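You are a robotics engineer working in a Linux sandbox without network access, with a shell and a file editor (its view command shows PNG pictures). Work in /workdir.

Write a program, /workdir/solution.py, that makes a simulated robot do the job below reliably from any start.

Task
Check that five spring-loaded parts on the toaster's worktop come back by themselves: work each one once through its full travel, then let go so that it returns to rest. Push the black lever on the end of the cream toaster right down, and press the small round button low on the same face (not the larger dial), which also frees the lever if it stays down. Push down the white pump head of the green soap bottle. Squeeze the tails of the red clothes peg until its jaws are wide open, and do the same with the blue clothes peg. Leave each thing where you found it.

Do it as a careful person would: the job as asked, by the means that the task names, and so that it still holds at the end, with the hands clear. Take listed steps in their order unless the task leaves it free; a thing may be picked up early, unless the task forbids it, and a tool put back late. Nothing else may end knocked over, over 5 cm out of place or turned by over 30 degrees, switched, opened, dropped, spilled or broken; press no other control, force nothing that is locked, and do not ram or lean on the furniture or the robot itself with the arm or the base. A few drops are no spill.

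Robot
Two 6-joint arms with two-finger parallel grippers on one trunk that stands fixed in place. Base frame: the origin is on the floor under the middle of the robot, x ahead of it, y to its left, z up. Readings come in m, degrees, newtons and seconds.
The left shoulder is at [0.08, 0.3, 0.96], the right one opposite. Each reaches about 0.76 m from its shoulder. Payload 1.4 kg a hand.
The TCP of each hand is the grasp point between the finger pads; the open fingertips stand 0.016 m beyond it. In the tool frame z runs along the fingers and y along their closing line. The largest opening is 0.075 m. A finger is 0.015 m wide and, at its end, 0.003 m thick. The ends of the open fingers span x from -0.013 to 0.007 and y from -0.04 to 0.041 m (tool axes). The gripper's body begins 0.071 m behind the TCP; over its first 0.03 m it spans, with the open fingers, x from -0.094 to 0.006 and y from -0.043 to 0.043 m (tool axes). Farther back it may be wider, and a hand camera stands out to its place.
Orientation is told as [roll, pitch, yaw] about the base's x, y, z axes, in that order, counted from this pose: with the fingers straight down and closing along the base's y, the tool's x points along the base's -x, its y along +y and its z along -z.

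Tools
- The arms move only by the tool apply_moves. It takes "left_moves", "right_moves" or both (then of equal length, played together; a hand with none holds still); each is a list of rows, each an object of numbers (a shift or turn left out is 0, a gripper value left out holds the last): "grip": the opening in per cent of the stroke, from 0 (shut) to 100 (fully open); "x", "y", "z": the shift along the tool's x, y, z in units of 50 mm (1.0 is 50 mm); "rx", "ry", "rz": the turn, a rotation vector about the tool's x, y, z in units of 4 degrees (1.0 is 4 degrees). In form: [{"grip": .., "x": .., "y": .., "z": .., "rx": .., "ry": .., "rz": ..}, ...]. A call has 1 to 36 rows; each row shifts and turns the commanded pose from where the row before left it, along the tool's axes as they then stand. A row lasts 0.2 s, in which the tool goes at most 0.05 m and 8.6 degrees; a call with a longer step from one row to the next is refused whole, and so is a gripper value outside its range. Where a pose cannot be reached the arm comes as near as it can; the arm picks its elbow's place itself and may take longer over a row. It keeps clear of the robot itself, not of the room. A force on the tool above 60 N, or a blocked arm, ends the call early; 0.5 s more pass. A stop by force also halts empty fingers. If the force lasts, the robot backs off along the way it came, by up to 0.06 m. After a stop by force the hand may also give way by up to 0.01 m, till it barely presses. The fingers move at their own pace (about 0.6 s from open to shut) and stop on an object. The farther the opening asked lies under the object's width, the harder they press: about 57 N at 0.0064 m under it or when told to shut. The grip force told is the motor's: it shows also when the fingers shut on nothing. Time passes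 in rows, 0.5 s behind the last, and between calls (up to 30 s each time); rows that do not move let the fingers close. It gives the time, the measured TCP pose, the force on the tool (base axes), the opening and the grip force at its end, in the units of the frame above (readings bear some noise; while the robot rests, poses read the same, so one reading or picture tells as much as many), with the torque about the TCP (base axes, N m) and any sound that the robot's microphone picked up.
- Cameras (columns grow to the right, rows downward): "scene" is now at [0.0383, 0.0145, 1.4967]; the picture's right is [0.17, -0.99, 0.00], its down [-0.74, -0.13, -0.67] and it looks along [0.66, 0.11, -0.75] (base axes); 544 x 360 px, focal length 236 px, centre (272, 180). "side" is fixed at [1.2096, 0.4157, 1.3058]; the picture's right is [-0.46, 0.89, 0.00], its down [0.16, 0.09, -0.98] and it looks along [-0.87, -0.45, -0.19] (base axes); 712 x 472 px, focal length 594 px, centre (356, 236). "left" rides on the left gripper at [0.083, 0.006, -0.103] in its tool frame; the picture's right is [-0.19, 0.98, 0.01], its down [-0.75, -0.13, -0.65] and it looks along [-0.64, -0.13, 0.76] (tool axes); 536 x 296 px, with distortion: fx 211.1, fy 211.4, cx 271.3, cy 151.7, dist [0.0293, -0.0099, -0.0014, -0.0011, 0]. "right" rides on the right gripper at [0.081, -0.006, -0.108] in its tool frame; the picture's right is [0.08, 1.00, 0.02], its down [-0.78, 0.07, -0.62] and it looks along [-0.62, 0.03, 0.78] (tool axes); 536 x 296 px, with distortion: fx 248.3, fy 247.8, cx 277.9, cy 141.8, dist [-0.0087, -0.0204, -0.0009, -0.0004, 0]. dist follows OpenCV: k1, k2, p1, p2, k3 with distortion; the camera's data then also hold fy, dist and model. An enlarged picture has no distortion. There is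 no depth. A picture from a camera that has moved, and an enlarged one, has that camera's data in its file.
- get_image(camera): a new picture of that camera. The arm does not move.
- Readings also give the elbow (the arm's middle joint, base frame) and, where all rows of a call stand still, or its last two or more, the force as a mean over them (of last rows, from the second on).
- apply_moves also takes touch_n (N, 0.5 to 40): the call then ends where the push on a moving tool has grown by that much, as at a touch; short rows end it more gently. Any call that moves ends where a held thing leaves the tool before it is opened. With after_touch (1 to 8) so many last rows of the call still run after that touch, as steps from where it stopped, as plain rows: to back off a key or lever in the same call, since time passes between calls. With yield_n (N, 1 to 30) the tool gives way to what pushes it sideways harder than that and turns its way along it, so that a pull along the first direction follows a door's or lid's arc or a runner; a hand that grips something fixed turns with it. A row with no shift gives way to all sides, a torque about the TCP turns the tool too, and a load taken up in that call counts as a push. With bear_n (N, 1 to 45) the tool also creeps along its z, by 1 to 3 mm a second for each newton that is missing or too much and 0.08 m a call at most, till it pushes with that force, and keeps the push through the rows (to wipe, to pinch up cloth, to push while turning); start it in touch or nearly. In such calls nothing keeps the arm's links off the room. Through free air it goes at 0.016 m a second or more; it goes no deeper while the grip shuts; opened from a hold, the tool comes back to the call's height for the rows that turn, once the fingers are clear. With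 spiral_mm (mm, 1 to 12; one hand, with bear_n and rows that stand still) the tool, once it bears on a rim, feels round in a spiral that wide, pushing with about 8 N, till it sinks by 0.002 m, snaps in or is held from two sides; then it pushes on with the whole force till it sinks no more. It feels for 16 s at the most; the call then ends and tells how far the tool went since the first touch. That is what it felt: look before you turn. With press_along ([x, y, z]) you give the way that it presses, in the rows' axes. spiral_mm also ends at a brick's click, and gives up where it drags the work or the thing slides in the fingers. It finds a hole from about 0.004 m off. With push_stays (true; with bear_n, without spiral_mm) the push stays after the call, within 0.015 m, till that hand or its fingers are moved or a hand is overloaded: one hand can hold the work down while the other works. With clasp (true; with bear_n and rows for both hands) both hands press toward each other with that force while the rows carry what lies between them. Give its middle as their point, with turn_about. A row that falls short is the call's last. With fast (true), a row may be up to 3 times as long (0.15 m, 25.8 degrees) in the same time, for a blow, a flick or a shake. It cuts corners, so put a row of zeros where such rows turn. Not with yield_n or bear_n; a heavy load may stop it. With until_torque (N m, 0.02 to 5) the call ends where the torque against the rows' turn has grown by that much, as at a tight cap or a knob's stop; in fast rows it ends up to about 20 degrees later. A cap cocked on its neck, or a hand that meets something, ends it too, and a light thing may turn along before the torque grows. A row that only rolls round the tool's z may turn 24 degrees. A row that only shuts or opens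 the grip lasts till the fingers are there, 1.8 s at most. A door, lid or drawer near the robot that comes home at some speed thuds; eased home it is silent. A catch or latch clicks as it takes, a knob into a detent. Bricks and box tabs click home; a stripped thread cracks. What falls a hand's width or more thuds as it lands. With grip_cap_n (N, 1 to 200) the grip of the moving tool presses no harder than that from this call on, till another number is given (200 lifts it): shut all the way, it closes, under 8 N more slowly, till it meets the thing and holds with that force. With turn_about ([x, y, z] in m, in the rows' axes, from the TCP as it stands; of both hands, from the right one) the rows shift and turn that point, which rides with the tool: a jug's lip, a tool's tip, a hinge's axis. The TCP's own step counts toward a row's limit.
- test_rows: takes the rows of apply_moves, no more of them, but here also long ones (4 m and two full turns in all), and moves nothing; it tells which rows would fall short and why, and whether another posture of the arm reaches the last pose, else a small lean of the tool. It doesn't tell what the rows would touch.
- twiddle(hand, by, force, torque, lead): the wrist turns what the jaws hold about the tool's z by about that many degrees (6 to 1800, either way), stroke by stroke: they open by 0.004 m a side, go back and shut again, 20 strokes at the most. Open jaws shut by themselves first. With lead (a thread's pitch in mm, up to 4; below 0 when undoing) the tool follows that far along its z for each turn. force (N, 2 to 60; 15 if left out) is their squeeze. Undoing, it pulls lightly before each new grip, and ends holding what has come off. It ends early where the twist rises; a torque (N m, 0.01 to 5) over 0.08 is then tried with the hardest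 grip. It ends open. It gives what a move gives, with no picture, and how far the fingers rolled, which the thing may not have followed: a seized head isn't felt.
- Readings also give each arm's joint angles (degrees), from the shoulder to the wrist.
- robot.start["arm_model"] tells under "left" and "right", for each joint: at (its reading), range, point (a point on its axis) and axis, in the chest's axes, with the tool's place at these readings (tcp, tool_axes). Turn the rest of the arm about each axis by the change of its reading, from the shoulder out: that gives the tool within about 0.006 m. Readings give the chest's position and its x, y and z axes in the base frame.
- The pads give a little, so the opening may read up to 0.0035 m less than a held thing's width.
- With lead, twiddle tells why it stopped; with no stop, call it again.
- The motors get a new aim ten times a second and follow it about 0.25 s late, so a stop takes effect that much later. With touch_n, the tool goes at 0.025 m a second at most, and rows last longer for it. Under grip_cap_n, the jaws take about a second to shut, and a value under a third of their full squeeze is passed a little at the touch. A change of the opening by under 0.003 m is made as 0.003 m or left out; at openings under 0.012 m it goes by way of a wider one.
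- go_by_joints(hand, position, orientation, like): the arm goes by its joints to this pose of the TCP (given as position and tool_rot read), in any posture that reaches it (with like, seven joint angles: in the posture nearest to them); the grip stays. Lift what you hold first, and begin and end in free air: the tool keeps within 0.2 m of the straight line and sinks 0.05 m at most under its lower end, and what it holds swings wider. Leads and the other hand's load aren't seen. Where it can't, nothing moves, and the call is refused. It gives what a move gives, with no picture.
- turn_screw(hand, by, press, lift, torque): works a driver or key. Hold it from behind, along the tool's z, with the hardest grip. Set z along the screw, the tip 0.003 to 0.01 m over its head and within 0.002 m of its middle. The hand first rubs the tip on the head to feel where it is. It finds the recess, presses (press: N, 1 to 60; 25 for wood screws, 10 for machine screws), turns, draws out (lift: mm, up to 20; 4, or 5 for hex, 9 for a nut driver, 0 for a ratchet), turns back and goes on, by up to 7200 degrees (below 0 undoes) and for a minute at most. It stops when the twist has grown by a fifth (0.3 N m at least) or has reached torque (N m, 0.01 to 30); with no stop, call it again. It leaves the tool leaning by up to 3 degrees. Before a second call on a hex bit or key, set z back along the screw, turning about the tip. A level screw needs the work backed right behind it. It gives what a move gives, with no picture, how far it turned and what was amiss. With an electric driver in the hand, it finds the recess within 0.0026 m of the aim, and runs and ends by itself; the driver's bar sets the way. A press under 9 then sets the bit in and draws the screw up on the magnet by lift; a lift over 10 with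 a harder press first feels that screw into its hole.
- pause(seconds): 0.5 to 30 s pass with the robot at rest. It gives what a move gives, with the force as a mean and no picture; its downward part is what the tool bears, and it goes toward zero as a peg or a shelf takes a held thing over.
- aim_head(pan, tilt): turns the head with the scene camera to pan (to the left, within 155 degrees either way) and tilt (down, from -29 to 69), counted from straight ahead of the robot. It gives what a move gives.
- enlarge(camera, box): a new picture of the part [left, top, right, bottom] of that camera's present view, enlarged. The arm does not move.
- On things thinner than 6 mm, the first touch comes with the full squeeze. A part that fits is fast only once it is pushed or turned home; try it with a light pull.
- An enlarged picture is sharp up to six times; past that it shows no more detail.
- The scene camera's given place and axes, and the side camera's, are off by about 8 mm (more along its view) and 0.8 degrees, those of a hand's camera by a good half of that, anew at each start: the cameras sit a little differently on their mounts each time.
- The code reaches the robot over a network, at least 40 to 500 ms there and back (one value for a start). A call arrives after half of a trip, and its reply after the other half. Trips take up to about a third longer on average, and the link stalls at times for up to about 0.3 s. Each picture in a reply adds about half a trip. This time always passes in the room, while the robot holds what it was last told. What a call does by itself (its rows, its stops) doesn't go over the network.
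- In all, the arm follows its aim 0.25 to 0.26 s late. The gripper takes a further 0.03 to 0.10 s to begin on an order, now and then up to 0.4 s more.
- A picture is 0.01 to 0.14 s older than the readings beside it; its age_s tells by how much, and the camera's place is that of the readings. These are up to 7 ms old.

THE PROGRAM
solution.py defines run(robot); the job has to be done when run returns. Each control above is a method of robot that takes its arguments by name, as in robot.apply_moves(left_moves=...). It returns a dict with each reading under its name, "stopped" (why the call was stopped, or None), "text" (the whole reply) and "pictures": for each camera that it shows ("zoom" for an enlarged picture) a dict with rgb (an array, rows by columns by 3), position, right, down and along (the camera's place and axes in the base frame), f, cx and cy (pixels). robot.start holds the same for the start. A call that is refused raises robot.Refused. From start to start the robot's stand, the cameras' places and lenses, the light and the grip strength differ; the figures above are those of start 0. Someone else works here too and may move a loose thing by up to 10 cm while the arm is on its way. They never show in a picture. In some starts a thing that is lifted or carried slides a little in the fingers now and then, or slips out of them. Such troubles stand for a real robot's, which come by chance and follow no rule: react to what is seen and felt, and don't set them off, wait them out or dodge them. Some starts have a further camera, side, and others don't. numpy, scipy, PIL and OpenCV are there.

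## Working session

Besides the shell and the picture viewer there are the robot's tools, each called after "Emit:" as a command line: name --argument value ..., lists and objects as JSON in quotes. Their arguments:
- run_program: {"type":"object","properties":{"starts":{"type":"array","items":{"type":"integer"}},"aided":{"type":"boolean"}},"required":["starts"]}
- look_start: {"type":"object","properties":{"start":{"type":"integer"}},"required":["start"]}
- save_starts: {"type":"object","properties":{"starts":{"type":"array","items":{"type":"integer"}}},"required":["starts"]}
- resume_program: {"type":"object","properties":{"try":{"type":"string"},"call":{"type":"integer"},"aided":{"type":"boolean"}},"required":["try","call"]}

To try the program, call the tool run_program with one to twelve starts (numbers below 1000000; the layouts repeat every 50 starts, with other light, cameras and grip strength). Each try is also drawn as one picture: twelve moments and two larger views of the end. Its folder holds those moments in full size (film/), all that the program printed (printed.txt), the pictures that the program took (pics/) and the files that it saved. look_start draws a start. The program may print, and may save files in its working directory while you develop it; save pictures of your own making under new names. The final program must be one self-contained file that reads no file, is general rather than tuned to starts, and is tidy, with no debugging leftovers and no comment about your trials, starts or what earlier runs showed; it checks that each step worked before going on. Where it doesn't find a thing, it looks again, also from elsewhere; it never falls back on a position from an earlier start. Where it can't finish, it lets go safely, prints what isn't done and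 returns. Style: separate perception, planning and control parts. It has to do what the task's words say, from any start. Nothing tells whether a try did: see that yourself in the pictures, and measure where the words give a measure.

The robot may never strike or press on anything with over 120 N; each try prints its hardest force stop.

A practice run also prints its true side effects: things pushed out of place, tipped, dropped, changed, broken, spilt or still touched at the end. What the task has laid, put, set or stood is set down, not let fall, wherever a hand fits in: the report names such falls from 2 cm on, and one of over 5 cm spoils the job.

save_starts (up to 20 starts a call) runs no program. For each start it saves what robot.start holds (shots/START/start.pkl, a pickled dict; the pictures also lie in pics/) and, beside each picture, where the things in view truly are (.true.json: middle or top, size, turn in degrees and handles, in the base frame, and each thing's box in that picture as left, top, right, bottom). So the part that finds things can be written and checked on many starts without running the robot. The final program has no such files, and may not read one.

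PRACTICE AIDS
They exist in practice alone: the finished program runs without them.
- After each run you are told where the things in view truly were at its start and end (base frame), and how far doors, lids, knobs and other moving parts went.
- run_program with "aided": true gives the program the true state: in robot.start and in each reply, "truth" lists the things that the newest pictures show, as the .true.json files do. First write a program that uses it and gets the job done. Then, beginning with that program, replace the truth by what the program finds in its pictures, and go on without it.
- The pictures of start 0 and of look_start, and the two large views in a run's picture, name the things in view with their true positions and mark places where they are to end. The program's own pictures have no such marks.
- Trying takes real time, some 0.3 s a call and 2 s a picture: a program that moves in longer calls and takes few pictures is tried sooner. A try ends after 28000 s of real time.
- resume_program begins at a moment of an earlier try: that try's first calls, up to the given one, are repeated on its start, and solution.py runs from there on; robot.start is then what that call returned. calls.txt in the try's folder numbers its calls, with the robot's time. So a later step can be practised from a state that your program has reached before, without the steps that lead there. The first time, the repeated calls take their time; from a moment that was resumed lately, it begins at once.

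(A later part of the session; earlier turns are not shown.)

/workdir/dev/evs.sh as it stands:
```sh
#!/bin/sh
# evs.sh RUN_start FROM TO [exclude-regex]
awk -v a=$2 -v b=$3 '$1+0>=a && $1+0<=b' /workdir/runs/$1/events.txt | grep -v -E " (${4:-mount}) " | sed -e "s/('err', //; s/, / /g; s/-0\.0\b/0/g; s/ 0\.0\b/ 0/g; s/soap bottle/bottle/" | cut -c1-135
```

```bash
cd /workdir && for r in $(ls runs | tail -2); do echo $r; sh dev/evs.sh $r 13 100 "mount|head|go|look|plan|grip"; done
```

```text
069_start12
 35 bear 0 rel [0.2 -0.1 -0.4] F [-1.1 -0.3 1.9] [0 0 0 0 0] [0 0 0 0]
 36 bear 1.5 rel [4.0 -1.1 0.7] F [0.1 0.1 -1.1] [0 0 0 0 0] [0 0 0 0]
 37 bear 3.0 rel [6.9 -1.6 1.9] F [-4.3 1.6 1.2] [0 0 0 0 0] [0 0 0 0]
 38 bear 4.5 rel [7.9 -1.9 1.1] F [-8.7 -1.8 1.1] [0 0 0 0 0] [0 0 0 0]
 39 bear 6.0 rel [8.8 -2.1 1.8] F [-10.0 -0.9 1.0] [0 0 0 0 0] [0 0 0 0]
 40 bear stroke right 0 rel [-8.6 0.2 -4.9] F [4.2 3.1 -1.2] [0 0 0 0 0] [0 0 0 0]
 54 bear 0 rel [-1.1 -0.1 1.2] F [0.2 1.4 1.0] [0 0 0 0 0] [0 0 0 0]
 55 bear 1.5 rel [-0.5 0 -1.8] F [-1.8 1.6 -0.1] [0 0 0 0 0] [0 0 0 0]
 56 bear 3.0 rel [0.8 -0.3 0.6] F [-4.5 0 -0.5] [0 0 0 0 0] [0 0 0 0]
 57 bear 4.5 rel [1.0 1.0 -0.4] F [-4.4 2.2 0.3] [0 0 0 0 0] [0 0 0 0]
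 58 bear 6.0 rel [1.9 0.4 0.4] F [-8.2 -0.1 -1.1] [0 0.0003 0 0 0] [0 0 0 0]
 59 bear 7.5 rel [2.9 0 1.3] F [-6.3 3.3 0.1] [0 0.0006 0 0 0] [0 0 0 0]
 60 HEARD/STOP click None
 60 bear 9.0 rel [3.8 -0.3 0.8] F [-5.4 9.0 1.8] [0 0.0009 0 0 0] [0 0 0 0]
 61 bear 10.5 rel [4.7 -0.5 1.0] F [-10.1 4.3 0] [0 0.0012 0 0 0] [0 0 0 0]
 62 bear 12.0 rel [5.8 -1.4 0.7] F [-11.4 7.2 0.4] [0 0.0014 0 0 0] [0 0 0 0]
 63 bear 13.5 rel [7.1 -1.6 0.4] F [-14.2 6.4 -0.2] [0 0.002 0 0 0] [0 0 0 0]
 64 bear stroke right 0 rel [-8.4 0.5 -0.5] F [2.7 1.5 -0.5] [0 0 0 0 0] [0 0 0 0]
 73 rest toaster True [0.97 0.6]
 73 PRINT All five parts came back.
 73 END t 107.9 cpu 15 moved [('toas' 0 0) ('soap' 0 0) ('red ' 0 0) ('blue' 0 0)]
069_start34
 23 bear 0 rel [0.3 -0.4 0.7] F [-4.3 -3.7 0.2] [0 0 0 0 0] [0 0 0 0]
 24 bear 1.5 rel [3.8 -2.1 0.5] F [-4.7 -2.9 1.5] [0 0 0 0 0] [0 0 0 0]
 25 bear 3.0 rel [4.0 -2.0 -0.3] F [-2.5 2.0 -0.3] [0 0 0 0 0] [0 0 0 0]
 26 bear 4.5 rel [5.1 -1.6 1.0] F [-4.2 2.6 0.7] [0 0 0 0 0] [1 -1 0 0]
 27 bear 6.0 rel [6.8 -2.0 0.7] F [-4.0 4.4 0.6] [0 0 0 0 0] [1 -1 0 0]
 28 bear 7.5 rel [11.4 -1.3 1.6] F [-5.6 3.6 0.1] [0 0 0 0 0] [6 -2 0 -1]
 29 bear stroke right 0 rel [-8.0 -0.7 -4.4] F [4.9 1.6 -1.3] [0 0 0 0 0] [6 -2 0 -1]
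 43 bear 0 rel [-0.1 0.6 -0.1] F [-2.6 -0.7 -0.7] [0 0 0 0 0] [6 -2 0 -1]
 44 bear 1.5 rel [0.1 -0.8 0.4] F [-6.0 -2.6 0.4] [0 0 0 0 0] [6 -2 0 -1]
 45 bear 3.0 rel [1.1 0.2 1.9] F [-5.7 0.3 -0.7] [0 0 0 0 0] [6 -2 0 -1]
 46 bear 4.5 rel [2.0 0.7 0.9] F [-1.6 4.8 1.8] [0 0 0 0 0] [6 -2 0 -1]
 47 bear 6.0 rel [5.0 -1.2 1.0] F [-4.2 3.7 0.3] [0 0 0 0 0] [9 -5 0 -1]
 48 bear 7.5 rel [14.1 -5.5 1.2] F [-5.4 1.1 0.3] [0 0 0 0 0] [16 -9 0 -2]
 49 bear stroke right 0 rel [-8.1 -0.5 -1.5] F [2.0 0.7 -1.4] [0 0 0 0 0] [16 -9 0 -2]
 58 rest toaster True [0.98 0.6]
 58 PRINT All five parts came back.
 58 END t 81.3 cpu 13 moved [('toas' 18 -2) ('soap' 0 0) ('red ' 0 0) ('blue' 0 0)]
```

```bash
cd /workdir && md5sum solution.py solution_final_v10.py && cp solution_final_v10.py solution.py && md5sum solution.py && wc -l solution.py && ls
```

```text
41c164d174f614e495f9b1842c18f1b0  solution.py
8479cc2250ad9932055c5e632e70cad8  solution_final_v10.py
8479cc2250ad9932055c5e632e70cad8  solution.py
1379 solution.py
dev
pics
runs
shots
solution.py
solution_final_v10.py
src
src_v1
src_v10
src_v2
src_v3
src_v4
src_v5
src_v6
src_v7
src_v8
src_v8b
src_v9
start0
tmp
```

```bash
cd /workdir && cp src_v10/* src/ && sed -n 1,520p solution.py
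```

```text
"""Works the toaster lever, its button, the soap pump and two clothes pegs once each.

The head camera finds each thing. The hand camera then fits the thing's shape, which also
tells how far the arm truly lies from its readings. The joints are soft, so a part is pressed
by aiming the joints past their place by just the angles that give the wanted force.

Parts: geometry, shapes, perception, planning, control, the job. Units: m, rad, N.
"""
import copy
import itertools
from dataclasses import dataclass

import cv2
import numpy as np
from scipy.linalg import block_diag
from scipy.spatial.distance import cdist
from scipy.spatial.transform import Rotation

# ------------------------------------------------------------------------------ geometry

DEG = np.pi / 180
X_AXIS, Y_AXIS, UP = np.eye(3)
FINGERS_DOWN = np.diag([-1.0, 1.0, -1.0])


class Setback(Exception):
    """A step did not work out; it may be tried again after a new look."""


class DeadEnd(Setback):
    """A step went as far as it can; another try would go no farther."""


def unit(vectors):
    return vectors / np.linalg.norm(vectors, axis=-1, keepdims=True)


def rotation(axis, angles):
    """Rotation matrices about one axis, for one angle or an array of them."""
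    cross = np.cross(np.eye(3), axis)
    angles = np.asarray(angles, float)[..., None, None]
    return np.eye(3) + np.sin(angles) * cross + (1 - np.cos(angles)) * (cross @ cross)


def rotation_vector(matrices):
    vectors = Rotation.from_matrix(matrices.reshape(-1, 3, 3)).as_rotvec()
    return vectors.reshape(matrices.shape[:-1])


def turned(matrices, vectors):
    return np.einsum("...ij,...j->...i", matrices, vectors)


def hand_axes(heading, lean, roll=0.0, tip_over=0.0):
    """Tool axes: fingers leaning from straight down toward a heading, tipped sideways, rolled."""
    return (rotation(UP, heading) @ rotation(X_AXIS, tip_over) @ rotation(-Y_AXIS, lean)
            @ FINGERS_DOWN @ rotation(UP, roll))


def grid(*values):
    """All combinations of the values, one in a row; for three pairs, the corners of a box."""
    return np.array(list(itertools.product(*values)), float)


def rounded_box(xs, ys, zs, radius):
    corners = grid(*[(low + radius, high - radius) for low, high in (xs, ys, zs)])
    ball = np.array([unit(d) for d in grid(*[(-1, 0, 1)] * 3) if d.any()])
    return (corners[:, None] + radius * ball).reshape(-1, 3)


def lathed(profile, degrees=range(0, 360, 12)):
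    """Points of a round solid about z, from (radius, height) pairs."""
    angles = np.array(degrees) * DEG
    return np.array([(r * np.cos(a), r * np.sin(a), z) for r, z in profile for a in angles])


def box_distance(points, corners):
    outside = np.maximum(corners.min(0) - points, points - corners.max(0))
    return np.linalg.norm(np.maximum(outside, 0), axis=-1) + np.minimum(outside.max(-1), 0)


# -------------------------------------------------------------------------------- shapes

PLACE, HEIGHT, YAW, SCALE, TRAVEL = slice(0, 3), 2, 3, 4, 5


class Thing:
    """A thing on the worktop. Its state is x, y, z, yaw, scale and its sprung part's travel."""

    RESTS = (0.0,)
    SPREAD = (0.02, 0.02, 0.02, 6 * DEG, 0, 0)
    MOST_STROKES = 4
    CRISP_SHARE = 0.6

    def __init__(self, name, *colours):
        self.name, self.colours = name, colours
        self.state = None

    def to_base(self, points, state=None):
        state = self.state if state is None else state
        return state[PLACE] + state[SCALE] * np.asarray(points) @ rotation(UP, state[YAW]).T

    def to_local(self, points):
        return (points - self.state[PLACE]) @ rotation(UP, self.state[YAW]) / self.state[SCALE]

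    def with_travel(self, travel):
        return np.append(self.state[:TRAVEL], travel)

    def forward(self):
        return rotation(UP, self.state[YAW])[:, 0]

    def variants(self, guess):
        """The states from which a fit has to begin so as not to miss the true one."""
        return [guess]

    def corners(self, state=None):
        """Points all round its coloured pieces, in the base frame."""
        state = self.state if state is None else state
        return self.to_base(np.vstack(sum(self.layers(state[TRAVEL]), [])), state)

    def marks(self, travel):
        """A few points from each of its coloured pieces, in the base frame."""
        pieces = sum(self.layers(travel), [])
        return self.to_base(np.vstack([piece[::len(piece) // 8] for piece in pieces]))

    def distance(self, points):
        local = self.to_local(points)
        return np.min([box_distance(local, block) for block in self.blocks()], axis=0)

    def blocks(self):
        return self.layers(self.state[TRAVEL])[0]

    def layers(self, travel):
        """For each of its colours, the convex pieces that show it."""
        raise NotImplementedError


class Toaster(Thing):
    """Origin on the worktop under the middle of the end face; x points into the toaster."""

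    STROKE = 0.076
    RESTS = (0.0, STROKE)
    BODY = grid((0, 0.27), (-0.085, 0.085), (0, 0.175))
    TOP = grid((0.012, 0.258), (-0.065, 0.065), (0.175, 0.19))
    SLOT = np.vstack([grid((-0.0012, -0.0006), (-0.0035, 0.0035), [0.0724]),
                      grid((-0.0012, 0.0037), (-0.0035, 0.0035), [0.16])])
    PART = rounded_box((-0.0247, -0.0036), (-0.0165, 0.0165), (0.1527, 0.163), 0.003)
    BUTTON = lathed([(0.0054, -0.004), (0.0064, -0.003), (0.0064, 0)])[:, ::-1] + (0, 0.03, 0.038)
    DIAL = lathed([(0.0111, -0.01), (0.0117, -0.001)])[:, ::-1] + (0, -0.03, 0.038)
    LEVER_TOP = np.array([-0.016, 0, 0.163])
    BUTTON_FACE = np.array([-0.004, 0.03, 0.038])
    BLOB_MIDDLES = (BUTTON.mean(0), DIAL.mean(0))
    BLOB_AREA = (0.5e-4, 10e-4)
    YAWS = np.arange(-100, 61, 8) * DEG

    def layers(self, travel):
        return [[self.SLOT, self.PART - travel * UP, self.BUTTON, self.DIAL]]

    def blocks(self):
        return super().blocks() + [self.BODY, self.TOP]


class Bottle(Thing):
    """Origin under the middle of the bottle; x points along the spout."""

    STROKE = 0.016
    MOST_STROKES = 2    # each one gives a dose of soap
    RADIUS, TOP = 0.032, 0.135
    BODY = lathed([(0.03, 0), (0.0315, 0.004), (RADIUS, 0.105), (0.0303, 0.1105), (0.013, 0.1245)])
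    LABEL = lathed([(RADIUS + 0.001, 0.027), (RADIUS + 0.001, 0.086)], range(-84, 85, 12))
    PART = rounded_box((-0.014, 0.05), (-0.012, 0.012), (0.1585, 0.1705), 0.004)
    HEAD_TOP, SPOUT_TOP = np.array([(-0.003, 0, 0.1705), (0.037, 0, 0.1705)])
    BLOB_MIDDLES = (np.array([0, 0, 0.07]),)
    BLOB_AREA = (15e-4, 120e-4)
    YAWS = (0.0,)
    CRISP_SHARE = 0.42

    def layers(self, travel):
        return [[self.BODY], [self.LABEL], [self.PART - travel * UP]]

    def distance(self, points):
        local = self.to_local(points)
        section = np.stack([np.hypot(local[..., 0], local[..., 1]), local[..., 2]], axis=-1)
        body = box_distance(section, grid((-self.RADIUS, self.RADIUS), (0, self.TOP)))
        return np.minimum(body, box_distance(local, self.PART))


class Peg(Thing):
    """Origin under the pivot; x points to the tails."""

    STROKE = 16 * DEG
    TAIL, TAIL_WIDTH, THICKNESS = 0.038, 0.0175, 0.0095
    SQUEEZED_WIDTH = (0.004, 0.009)
    HALF = np.array([(x, y, z) for z in (0, THICKNESS) for x, y in [
        (-0.0335, 0), (-0.0335, 0.0038), (0, 0.0065), (0.038, 0.0087), (0.038, 0.0063), (-0.001, 0)]])
    BLOB_MIDDLES = (np.array([0.003, 0, 0.005]),)
    BLOB_AREA = (2e-4, 20e-4)
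    YAWS = np.arange(0, 360, 10) * DEG
    SPREAD = (0.02, 0.02, 0, 4 * DEG, 0.03, 0)

    def __init__(self, name, colour):
        super().__init__(name, colour)
        self.overlap = 0.0105   # how much of the tails the fingers are to cover
        self.as_found = None    # its state before it was first touched

    def layers(self, travel):
        half = self.HALF @ rotation(UP, travel / 2)
        return [[half, half * (1, -1, 1)]]

    def way_back(self, state, spot=np.zeros(3)):
        """The shift of a spot, and the turn, that would lay it as it was found."""
        turn = (self.as_found[YAW] - state[YAW] + np.pi) % (2 * np.pi) - np.pi
        return self.to_base(spot, self.as_found) - self.to_base(spot, state), turn

    def variants(self, guess):
        return [np.append(guess[PLACE], (guess[YAW] + flip, size, guess[TRAVEL]))
                for flip in (0, np.pi) for size in (0.95, 1.05)]


# The gripper in its tool frame; y of a finger counts from its pad.
FINGER_END = np.vstack([grid((-0.006, 0.0055), (0.0002, 0.0028), [0.0148]),
                        grid((-0.028, 0.0058), (0.0004, 0.0072), [-0.0112])])
FINGER_ROOT = np.vstack([FINGER_END[4:], grid((-0.094, 0.006), (0, 0.028), [-0.058, -0.07])])
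GRIPPER_BODY = grid((-0.094, 0.006), (-0.045, 0.045), (-0.087, -0.066))
PAD_EDGE = np.vstack([np.linspace(a, b, 20) for a, b in itertools.pairwise(
    [(0.007, 0, -0.01), (0.007, 0, 0.016), (-0.006, 0, 0.016), (-0.022, 0, -0.003)])])
FINGER_BACK = np.array([(x, np.interp(z, (-0.058, -0.0112, 0.0148), (0.028, 0.0072, 0.0028)), z)
                        for z in np.linspace(-0.05, 0.0148, 28)
                        for x in np.linspace(0.85 * z - 0.0185, 0.0055, 12)])
PAD_MIDDLE = np.array([-0.002, 0, 0.009])
FULL_GAP = 0.075

# Balls (x, y, z, radius) that cover a finger, its end first, and the rest of the gripper.
FINGER_BALLS = np.array([(0.003, 0.001, 0.012, 0.004), (-0.006, 0.001, 0.011, 0.004),
                         (0, 0.004, -0.02, 0.007), (-0.025, 0.004, -0.017, 0.006),
                         (-0.003, 0.011, -0.042, 0.01), (-0.045, 0.008, -0.038, 0.009),
                         (-0.002, 0.02, -0.063, 0.009), (-0.045, 0.02, -0.06, 0.009),
                         (-0.07, 0.015, -0.055, 0.009), (-0.087, 0.018, -0.063, 0.009)])
BODY_BALLS = np.vstack([grid((-0.004, -0.044, -0.084), (-0.033, 0, 0.033), [-0.077], [0.012]),
                        grid([-0.044], [0], (-0.11, -0.14, -0.175), [0.034]),
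                        [(-0.08, 0, -0.1, 0.02)]])


def both_fingers(points, gap):
    outer = points + (0, gap / 2, 0)
    return [outer, outer * (1, -1, 1)]


# ---------------------------------------------------------------------------- perception

class View:
    """A picture with its pinhole camera."""

    def __init__(self, picture):
        self.rgb = np.asarray(picture["rgb"], np.float32)
        self.size = np.array(self.rgb.shape[1::-1])
        self.origin = np.array(picture["position"], float)
        self.axes = np.column_stack([picture[key] for key in ("right", "down", "along")])
        self.focal = picture["f"]
        self.centre = np.array([picture["cx"], picture["cy"]]) - 0.5
        self.tones = {}

    def project(self, points, camera=None):
        """Pixels of points; camera is (origin, axes) where it differs from the picture's data."""
        origin, axes = camera or (self.origin, self.axes)
        seen = (points - origin) @ axes
        return self.centre + self.focal * seen[..., :2] / np.maximum(seen[..., 2:], 0.01)

    def draw(self, thing, state, camera=None):
        """The pixels of the thing's pieces, layer by layer."""
        return [[self.project(thing.to_base(piece, state), camera) for piece in layer]
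                for layer in thing.layers(state[TRAVEL])]

    def on_level(self, pixel, height):
        ray = self.axes @ np.append((pixel - self.centre) / self.focal, 1)
        return self.origin + ray * (height - self.origin[2]) / min(ray[2], -1e-3)

    def box_round(self, pixels, margin):
        """A box in the picture's own proportions that holds the pixels, for an enlargement."""
        low = np.clip(pixels.min(0) - margin, 0, self.size)
        high = np.clip(pixels.max(0) + margin, 0, self.size)
        half = self.size / 2 * np.clip(((high - low) / self.size).max(), 1 / 6, 1)
        middle = np.clip((low + high) / 2, half, self.size - half)
        return [int(round(v)) for v in np.concatenate([middle - half, middle + half])]

    def tone(self, colour):
        """How much each pixel is of that colour, from about 0 to 1, whatever the light."""
        if colour not in self.tones:
            rgb = cv2.GaussianBlur(self.rgb, (0, 0), 0.7)
            bright = rgb.max(-1)
            light = cv2.morphologyEx(bright, cv2.MORPH_CLOSE, np.ones((121, 121), np.uint8))
            light = cv2.blur(np.maximum(light, 0.7 * np.percentile(bright, 80)), (41, 41)) + 1
            red, green, blue = np.moveaxis(rgb, -1, 0) / light
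            self.tones = {"mixed": None,
                          "black": np.clip(1.3 - 1.6 * bright / light, 0, 1),
                          "white": rgb.min(-1) / light,
                          "red": np.minimum(6.5 * above_ground(excess(red, green)), 1),
                          "green": np.clip(0.3 + 4.5 * excess(green, np.maximum(red, blue)), -0.3, 1),
                          "blue": np.minimum(4 * above_ground(excess(blue, red)), 1)}
        return self.tones[colour]


def excess(channel, other):
    return (channel - other) / (channel + other + 0.1)


def above_ground(image):
    """How far the narrow parts of an image rise above their surroundings."""
    smooth = cv2.blur(image, (15, 15))
    ground = cv2.morphologyEx(smooth, cv2.MORPH_OPEN, np.ones((161, 161), np.uint8))
    return image - np.maximum(ground, np.percentile(smooth, 30))


def paint(size, shapes):
    """A mask of the convex hulls of sets of pixels."""
    mask = np.zeros(tuple(size[::-1]), np.uint8)
    for pixels in shapes:
        hull = cv2.convexHull(np.round(pixels * 8).astype(np.int32))
        cv2.fillConvexPoly(mask, hull, 1, shift=3)
    return mask


def sample(image, pixels):
    pixels = np.asarray(pixels, np.float32)
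    return cv2.remap(image, pixels[..., 0], pixels[..., 1], cv2.INTER_LINEAR,
                     borderMode=cv2.BORDER_REPLICATE)


def best_shifts(tone, candidates, reach, grain=1):
    """For each set of shapes, the best contrast across its outline within reach pixels, and where.

    grain is the number of pixels by which the shapes may miss the edges and still count.
    """
    tone = cv2.resize(tone, None, fx=1 / grain, fy=1 / grain, interpolation=cv2.INTER_AREA)
    size, reach, found = np.array(tone.shape[::-1]), int(reach / grain), []
    for shapes in candidates:
        shapes = [(shape + 0.5) / grain - 0.5 for shape in shapes]
        low = np.clip(np.vstack(shapes).min(0), -reach, size).astype(int) - 8
        high = np.clip(np.vstack(shapes).max(0), 0, size + reach).astype(int) + 9
        mask = paint(high - low, [shape - low for shape in shapes]).astype(np.float32)
        pattern = cv2.GaussianBlur(mask, (0, 0), 1) - cv2.GaussianBlur(mask, (0, 0), 3)
        window = cv2.getRectSubPix(tone, tuple(map(int, high - low + 2 * reach)),
                                   tuple(map(float, (low + high - 1) / 2)))
        _, score, _, corner = cv2.minMaxLoc(cv2.matchTemplate(window, pattern, cv2.TM_CCORR))
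        found.append((score / ((pattern * mask).sum() + 1), grain * (np.array(corner) - reach)))
    return tuple(map(np.array, zip(*found)))


def outline(shapes, hidden):
    """Points along the visible outline of overlapping convex shapes.

    Gives the matrix that makes these points from the shapes' stacked pixels, and their normals.
    """
    pixels, size = np.vstack(shapes), np.array(hidden.shape[::-1])
    firsts = np.cumsum([0] + [len(shape) for shape in shapes])
    blends, normals = [], []
    for first, shape in zip(firsts, shapes):
        corners = first + cv2.convexHull(shape.astype(np.float32), returnPoints=False).ravel()
        following = np.roll(corners, -1)
        sides = pixels[following] - pixels[corners]
        ends = np.cumsum(np.append(0, np.linalg.norm(sides, axis=1)))
        along = np.arange(0.5, ends[-1], max(2.5, ends[-1] / 300))
        share, side = np.modf(np.interp(along, ends, np.arange(len(ends))))
        side, rows = side.astype(int), np.arange(len(along))
        blend = np.zeros((len(along), len(pixels)))
        blend[rows, corners[side]] = 1 - share
        blend[rows, following[side]] = share
        blends.append(blend)
        normals.append(unit(sides[side])[:, ::-1] * (1, -1))
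    blend, normals = np.vstack(blends), np.vstack(normals)
    beside = np.round(blend @ pixels + 2.5 * normals).astype(int)
    keep = ((beside > 5) & (beside < size - 6)).all(1)
    covered = paint(size, shapes) | hidden
    keep[keep] = covered[beside[keep, 1], beside[keep, 0]] == 0
    return blend[keep], normals[keep]


def nearest_edges(tone, points, normals, reach):
    """How far along each normal the tone falls most steeply, and whether it clearly does."""
    if not len(points):
        return np.zeros(0), np.zeros(0, bool)
    steps = np.arange(-reach - 1.5, reach + 1.6, 0.5)
    profiles = sample(tone, points[:, None] + steps[:, None] * normals[:, None])
    falls, steps = profiles[:, :-4] - profiles[:, 4:], steps[2:-2]
    best = 1 + (falls * np.exp(-0.7 * (steps / reach) ** 2))[:, 1:-1].argmax(1)
    before, peak, after = (falls[np.arange(len(best)), best + k] for k in (-1, 0, 1))
    fraction = np.clip((after - before) / np.maximum(4 * peak - 2 * (before + after), 1e-6), -1, 1)
    return steps[best] + 0.5 * fraction, peak > 0.1


def match_outline(tones, layers, hidden, reach):
    """The outline of layers of shapes, the last in front, and how it misses their tones' edges."""
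    parts = []
    for tone, shapes in zip(tones[::-1], layers[::-1]):
        blend, normals = outline(shapes, hidden | (tone is None))
        parts.append((blend, normals, *nearest_edges(tone, blend @ np.vstack(shapes), normals, reach)))
        hidden = hidden | cv2.dilate(paint(hidden.shape[::-1], shapes), np.ones((5, 5)))
    blends, *rest = zip(*parts[::-1])
    return block_diag(*blends), *map(np.concatenate, rest)


def share_met(fit):
    return fit[1]


def fit_outline(tones, draw, guess, spread, reach, grain, hidden=None):
    """Adjusts numbers till the layers that draw(numbers) gives lie on the edges of their tones.

    spread tells how far each number may well be from the guess, and reach by how many pixels
    the shapes may be off. Gives the numbers and the share of the outline that met an edge.
    """
    hidden = np.zeros(tones[0].shape, np.uint8) if hidden is None else hidden
    free = np.diag(spread)[np.asarray(spread) > 0]

    def pixels(change):
        return np.vstack(sum(draw(guess + change @ free), []))

    def settle(change, shift):
        bleed = 0.0     # pixels by which blur spreads the tones past the outline
        for search in np.geomspace(3 + 4 * grain, 2.5, 9):
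            layers = [[shape + shift for shape in layer] for layer in draw(guess + change @ free)]
            blend, normals, misses, clear = match_outline(tones, layers, hidden, search)
            if len(normals) < 25:
                return guess, 0.0
            misses, unknowns = misses - bleed, np.append(change, bleed)
            weights = clear / (1 + (3 * misses / search) ** 2) * min(1.0, 100 / len(misses))
            moves = np.array([pixels(change + 0.01 * way) for way in np.eye(len(free))])
            slopes = (blend @ (moves - pixels(change)) * normals).sum(-1) / 0.01
            slopes = np.vstack([slopes, np.ones(len(misses))])
            unknowns += np.linalg.solve(slopes * weights @ slopes.T + np.eye(len(unknowns)),
                                        slopes * weights @ (misses + normals @ shift) - unknowns)
            change, bleed, shift = unknowns[:-1], unknowns[-1], np.zeros(2)
        return guess + change @ free, np.mean(clear & (np.abs(misses) < 2))

    changes = np.random.default_rng(0).normal(size=(20 * grain, len(free)))
    changes[0] = 0
    visible = np.where(hidden, np.median(tones[0]), tones[0])
    scores, shifts = best_shifts(visible, [draw(numbers)[0] for numbers in guess + changes @ free],
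                                 reach, grain)
    return max((settle(changes[i], shifts[i]) for i in np.argsort(-scores)[:grain]),
               key=share_met)


def fit_in_view(view, thing, guess, reach, hidden=None):
    """The best fit of a thing in a picture by the head camera."""
    tones = [view.tone(colour) for colour in thing.colours]
    return max((fit_outline(tones, lambda state: view.draw(thing, state), variant, thing.SPREAD,
                            reach, 1 + reach // 20, hidden) for variant in thing.variants(guess)),
               key=share_met)


def likely_states(view, thing, worktop):
    """States that put the thing on blobs of its colour within the arms' reach, the best first."""
    tone = view.tone(thing.colours[0])
    coloured = tone > np.median(tone) + 0.42
    _, _, stats, middles = cv2.connectedComponentsWithStats(coloured.astype(np.uint8))
    found = []
    for area, pixel in zip(stats[1:, cv2.CC_STAT_AREA], middles[1:]):
        spots = [view.on_level(pixel, worktop + middle[2]) for middle in thing.BLOB_MIDDLES]
        pixel_size = (spots[0] - view.origin) @ view.axes[:, 2] / view.focal
        if np.hypot(*spots[0][:2]) > 0.9 or not (
                thing.BLOB_AREA[0] < area * pixel_size ** 2 < thing.BLOB_AREA[1]):
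            continue
        states = [np.append(spot - rotation(UP, yaw) @ middle, (yaw, 1, travel))
                  for spot, middle in zip(spots, thing.BLOB_MIDDLES)
                  for yaw in thing.YAWS for travel in thing.RESTS]
        scores, _ = best_shifts(tone, [view.draw(thing, state)[0] for state in states],
                                2 + area ** 0.5 / 5)
        found += [(scores[i], states[i]) for i in np.argsort(-scores)[:2]]
    return [state for score, state in sorted(found, key=lambda pair: -pair[0])[:6] if score > 0.08]


def with_spout(view, bottle, guess):
    """A bottle's state with the yaw in which its white head points."""
    state, _ = fit_outline([view.tone(colour) for colour in bottle.colours[:-1]],
                           lambda numbers: view.draw(bottle, numbers)[:-1],
                           guess, (0.02, 0.02, 0.01, 0, 0, 0), 12, 1)
    states = np.tile(state, (60, 1))
    states[:, YAW] = np.arange(0, 360, 6) * DEG
    scores, _ = best_shifts(view.tone("white"), [view.draw(bottle, each)[-1] for each in states], 2)
    return states[scores.argmax()]


def sightings(view, thing, worktop, hidden):
    """States in which the thing fits an overview picture, the best first."""
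    guesses = likely_states(view, thing, worktop)
    if isinstance(thing, Bottle):
        guesses = [with_spout(view, thing, guess) for guess in guesses]
    fits = [fit_in_view(view, thing, guess, 12, hidden) for guess in guesses]
    fits.sort(key=share_met, reverse=True)
    return [state for state, met in fits[:2] if met > thing.CRISP_SHARE]


def fit_mount(view, mount, gap):
    """The hand camera's true place on the tool, from the fingertips that it sees."""
    (origin, axes), tone = mount, view.tone("black")

    def draw(place, piece=None):
        fingers = both_fingers(FINGER_END if piece is None else piece, gap)
        return [view.project(finger, (place, axes)) for finger in fingers]
    places = origin + np.linspace(-0.015, 0.015, 11)[:, None] * unit(origin)
    scores, shifts = best_shifts(tone, [draw(at) + draw(at, FINGER_ROOT) for at in places], 70, 3)
    origin, shift = places[scores.argmax()], shifts[scores.argmax()]
    origin = origin - axes[:, :2] @ shift * (-origin @ axes[:, 2]) / view.focal
    for grain in (3, 1, 1):
        hidden = cv2.dilate(paint(view.size, draw(origin, FINGER_ROOT)), np.ones((11, 11)))
        origin, met = fit_outline([tone], lambda place: [draw(place)], origin, [0.005] * 3, 0,
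                                  grain, hidden)
    return (origin, axes), met


def gripper_mask(view, mount, gap):
    pieces = both_fingers(FINGER_END, gap) + both_fingers(FINGER_ROOT, gap) + [GRIPPER_BODY]
    mask = paint(view.size, [view.project(piece, mount) for piece in pieces])
    return cv2.dilate(mask, np.ones((2 * int(view.focal / 100) + 3,) * 2, np.uint8))


# ------------------------------------------------------------------------------ planning

ELBOW, SWIVEL = 2, 4
```

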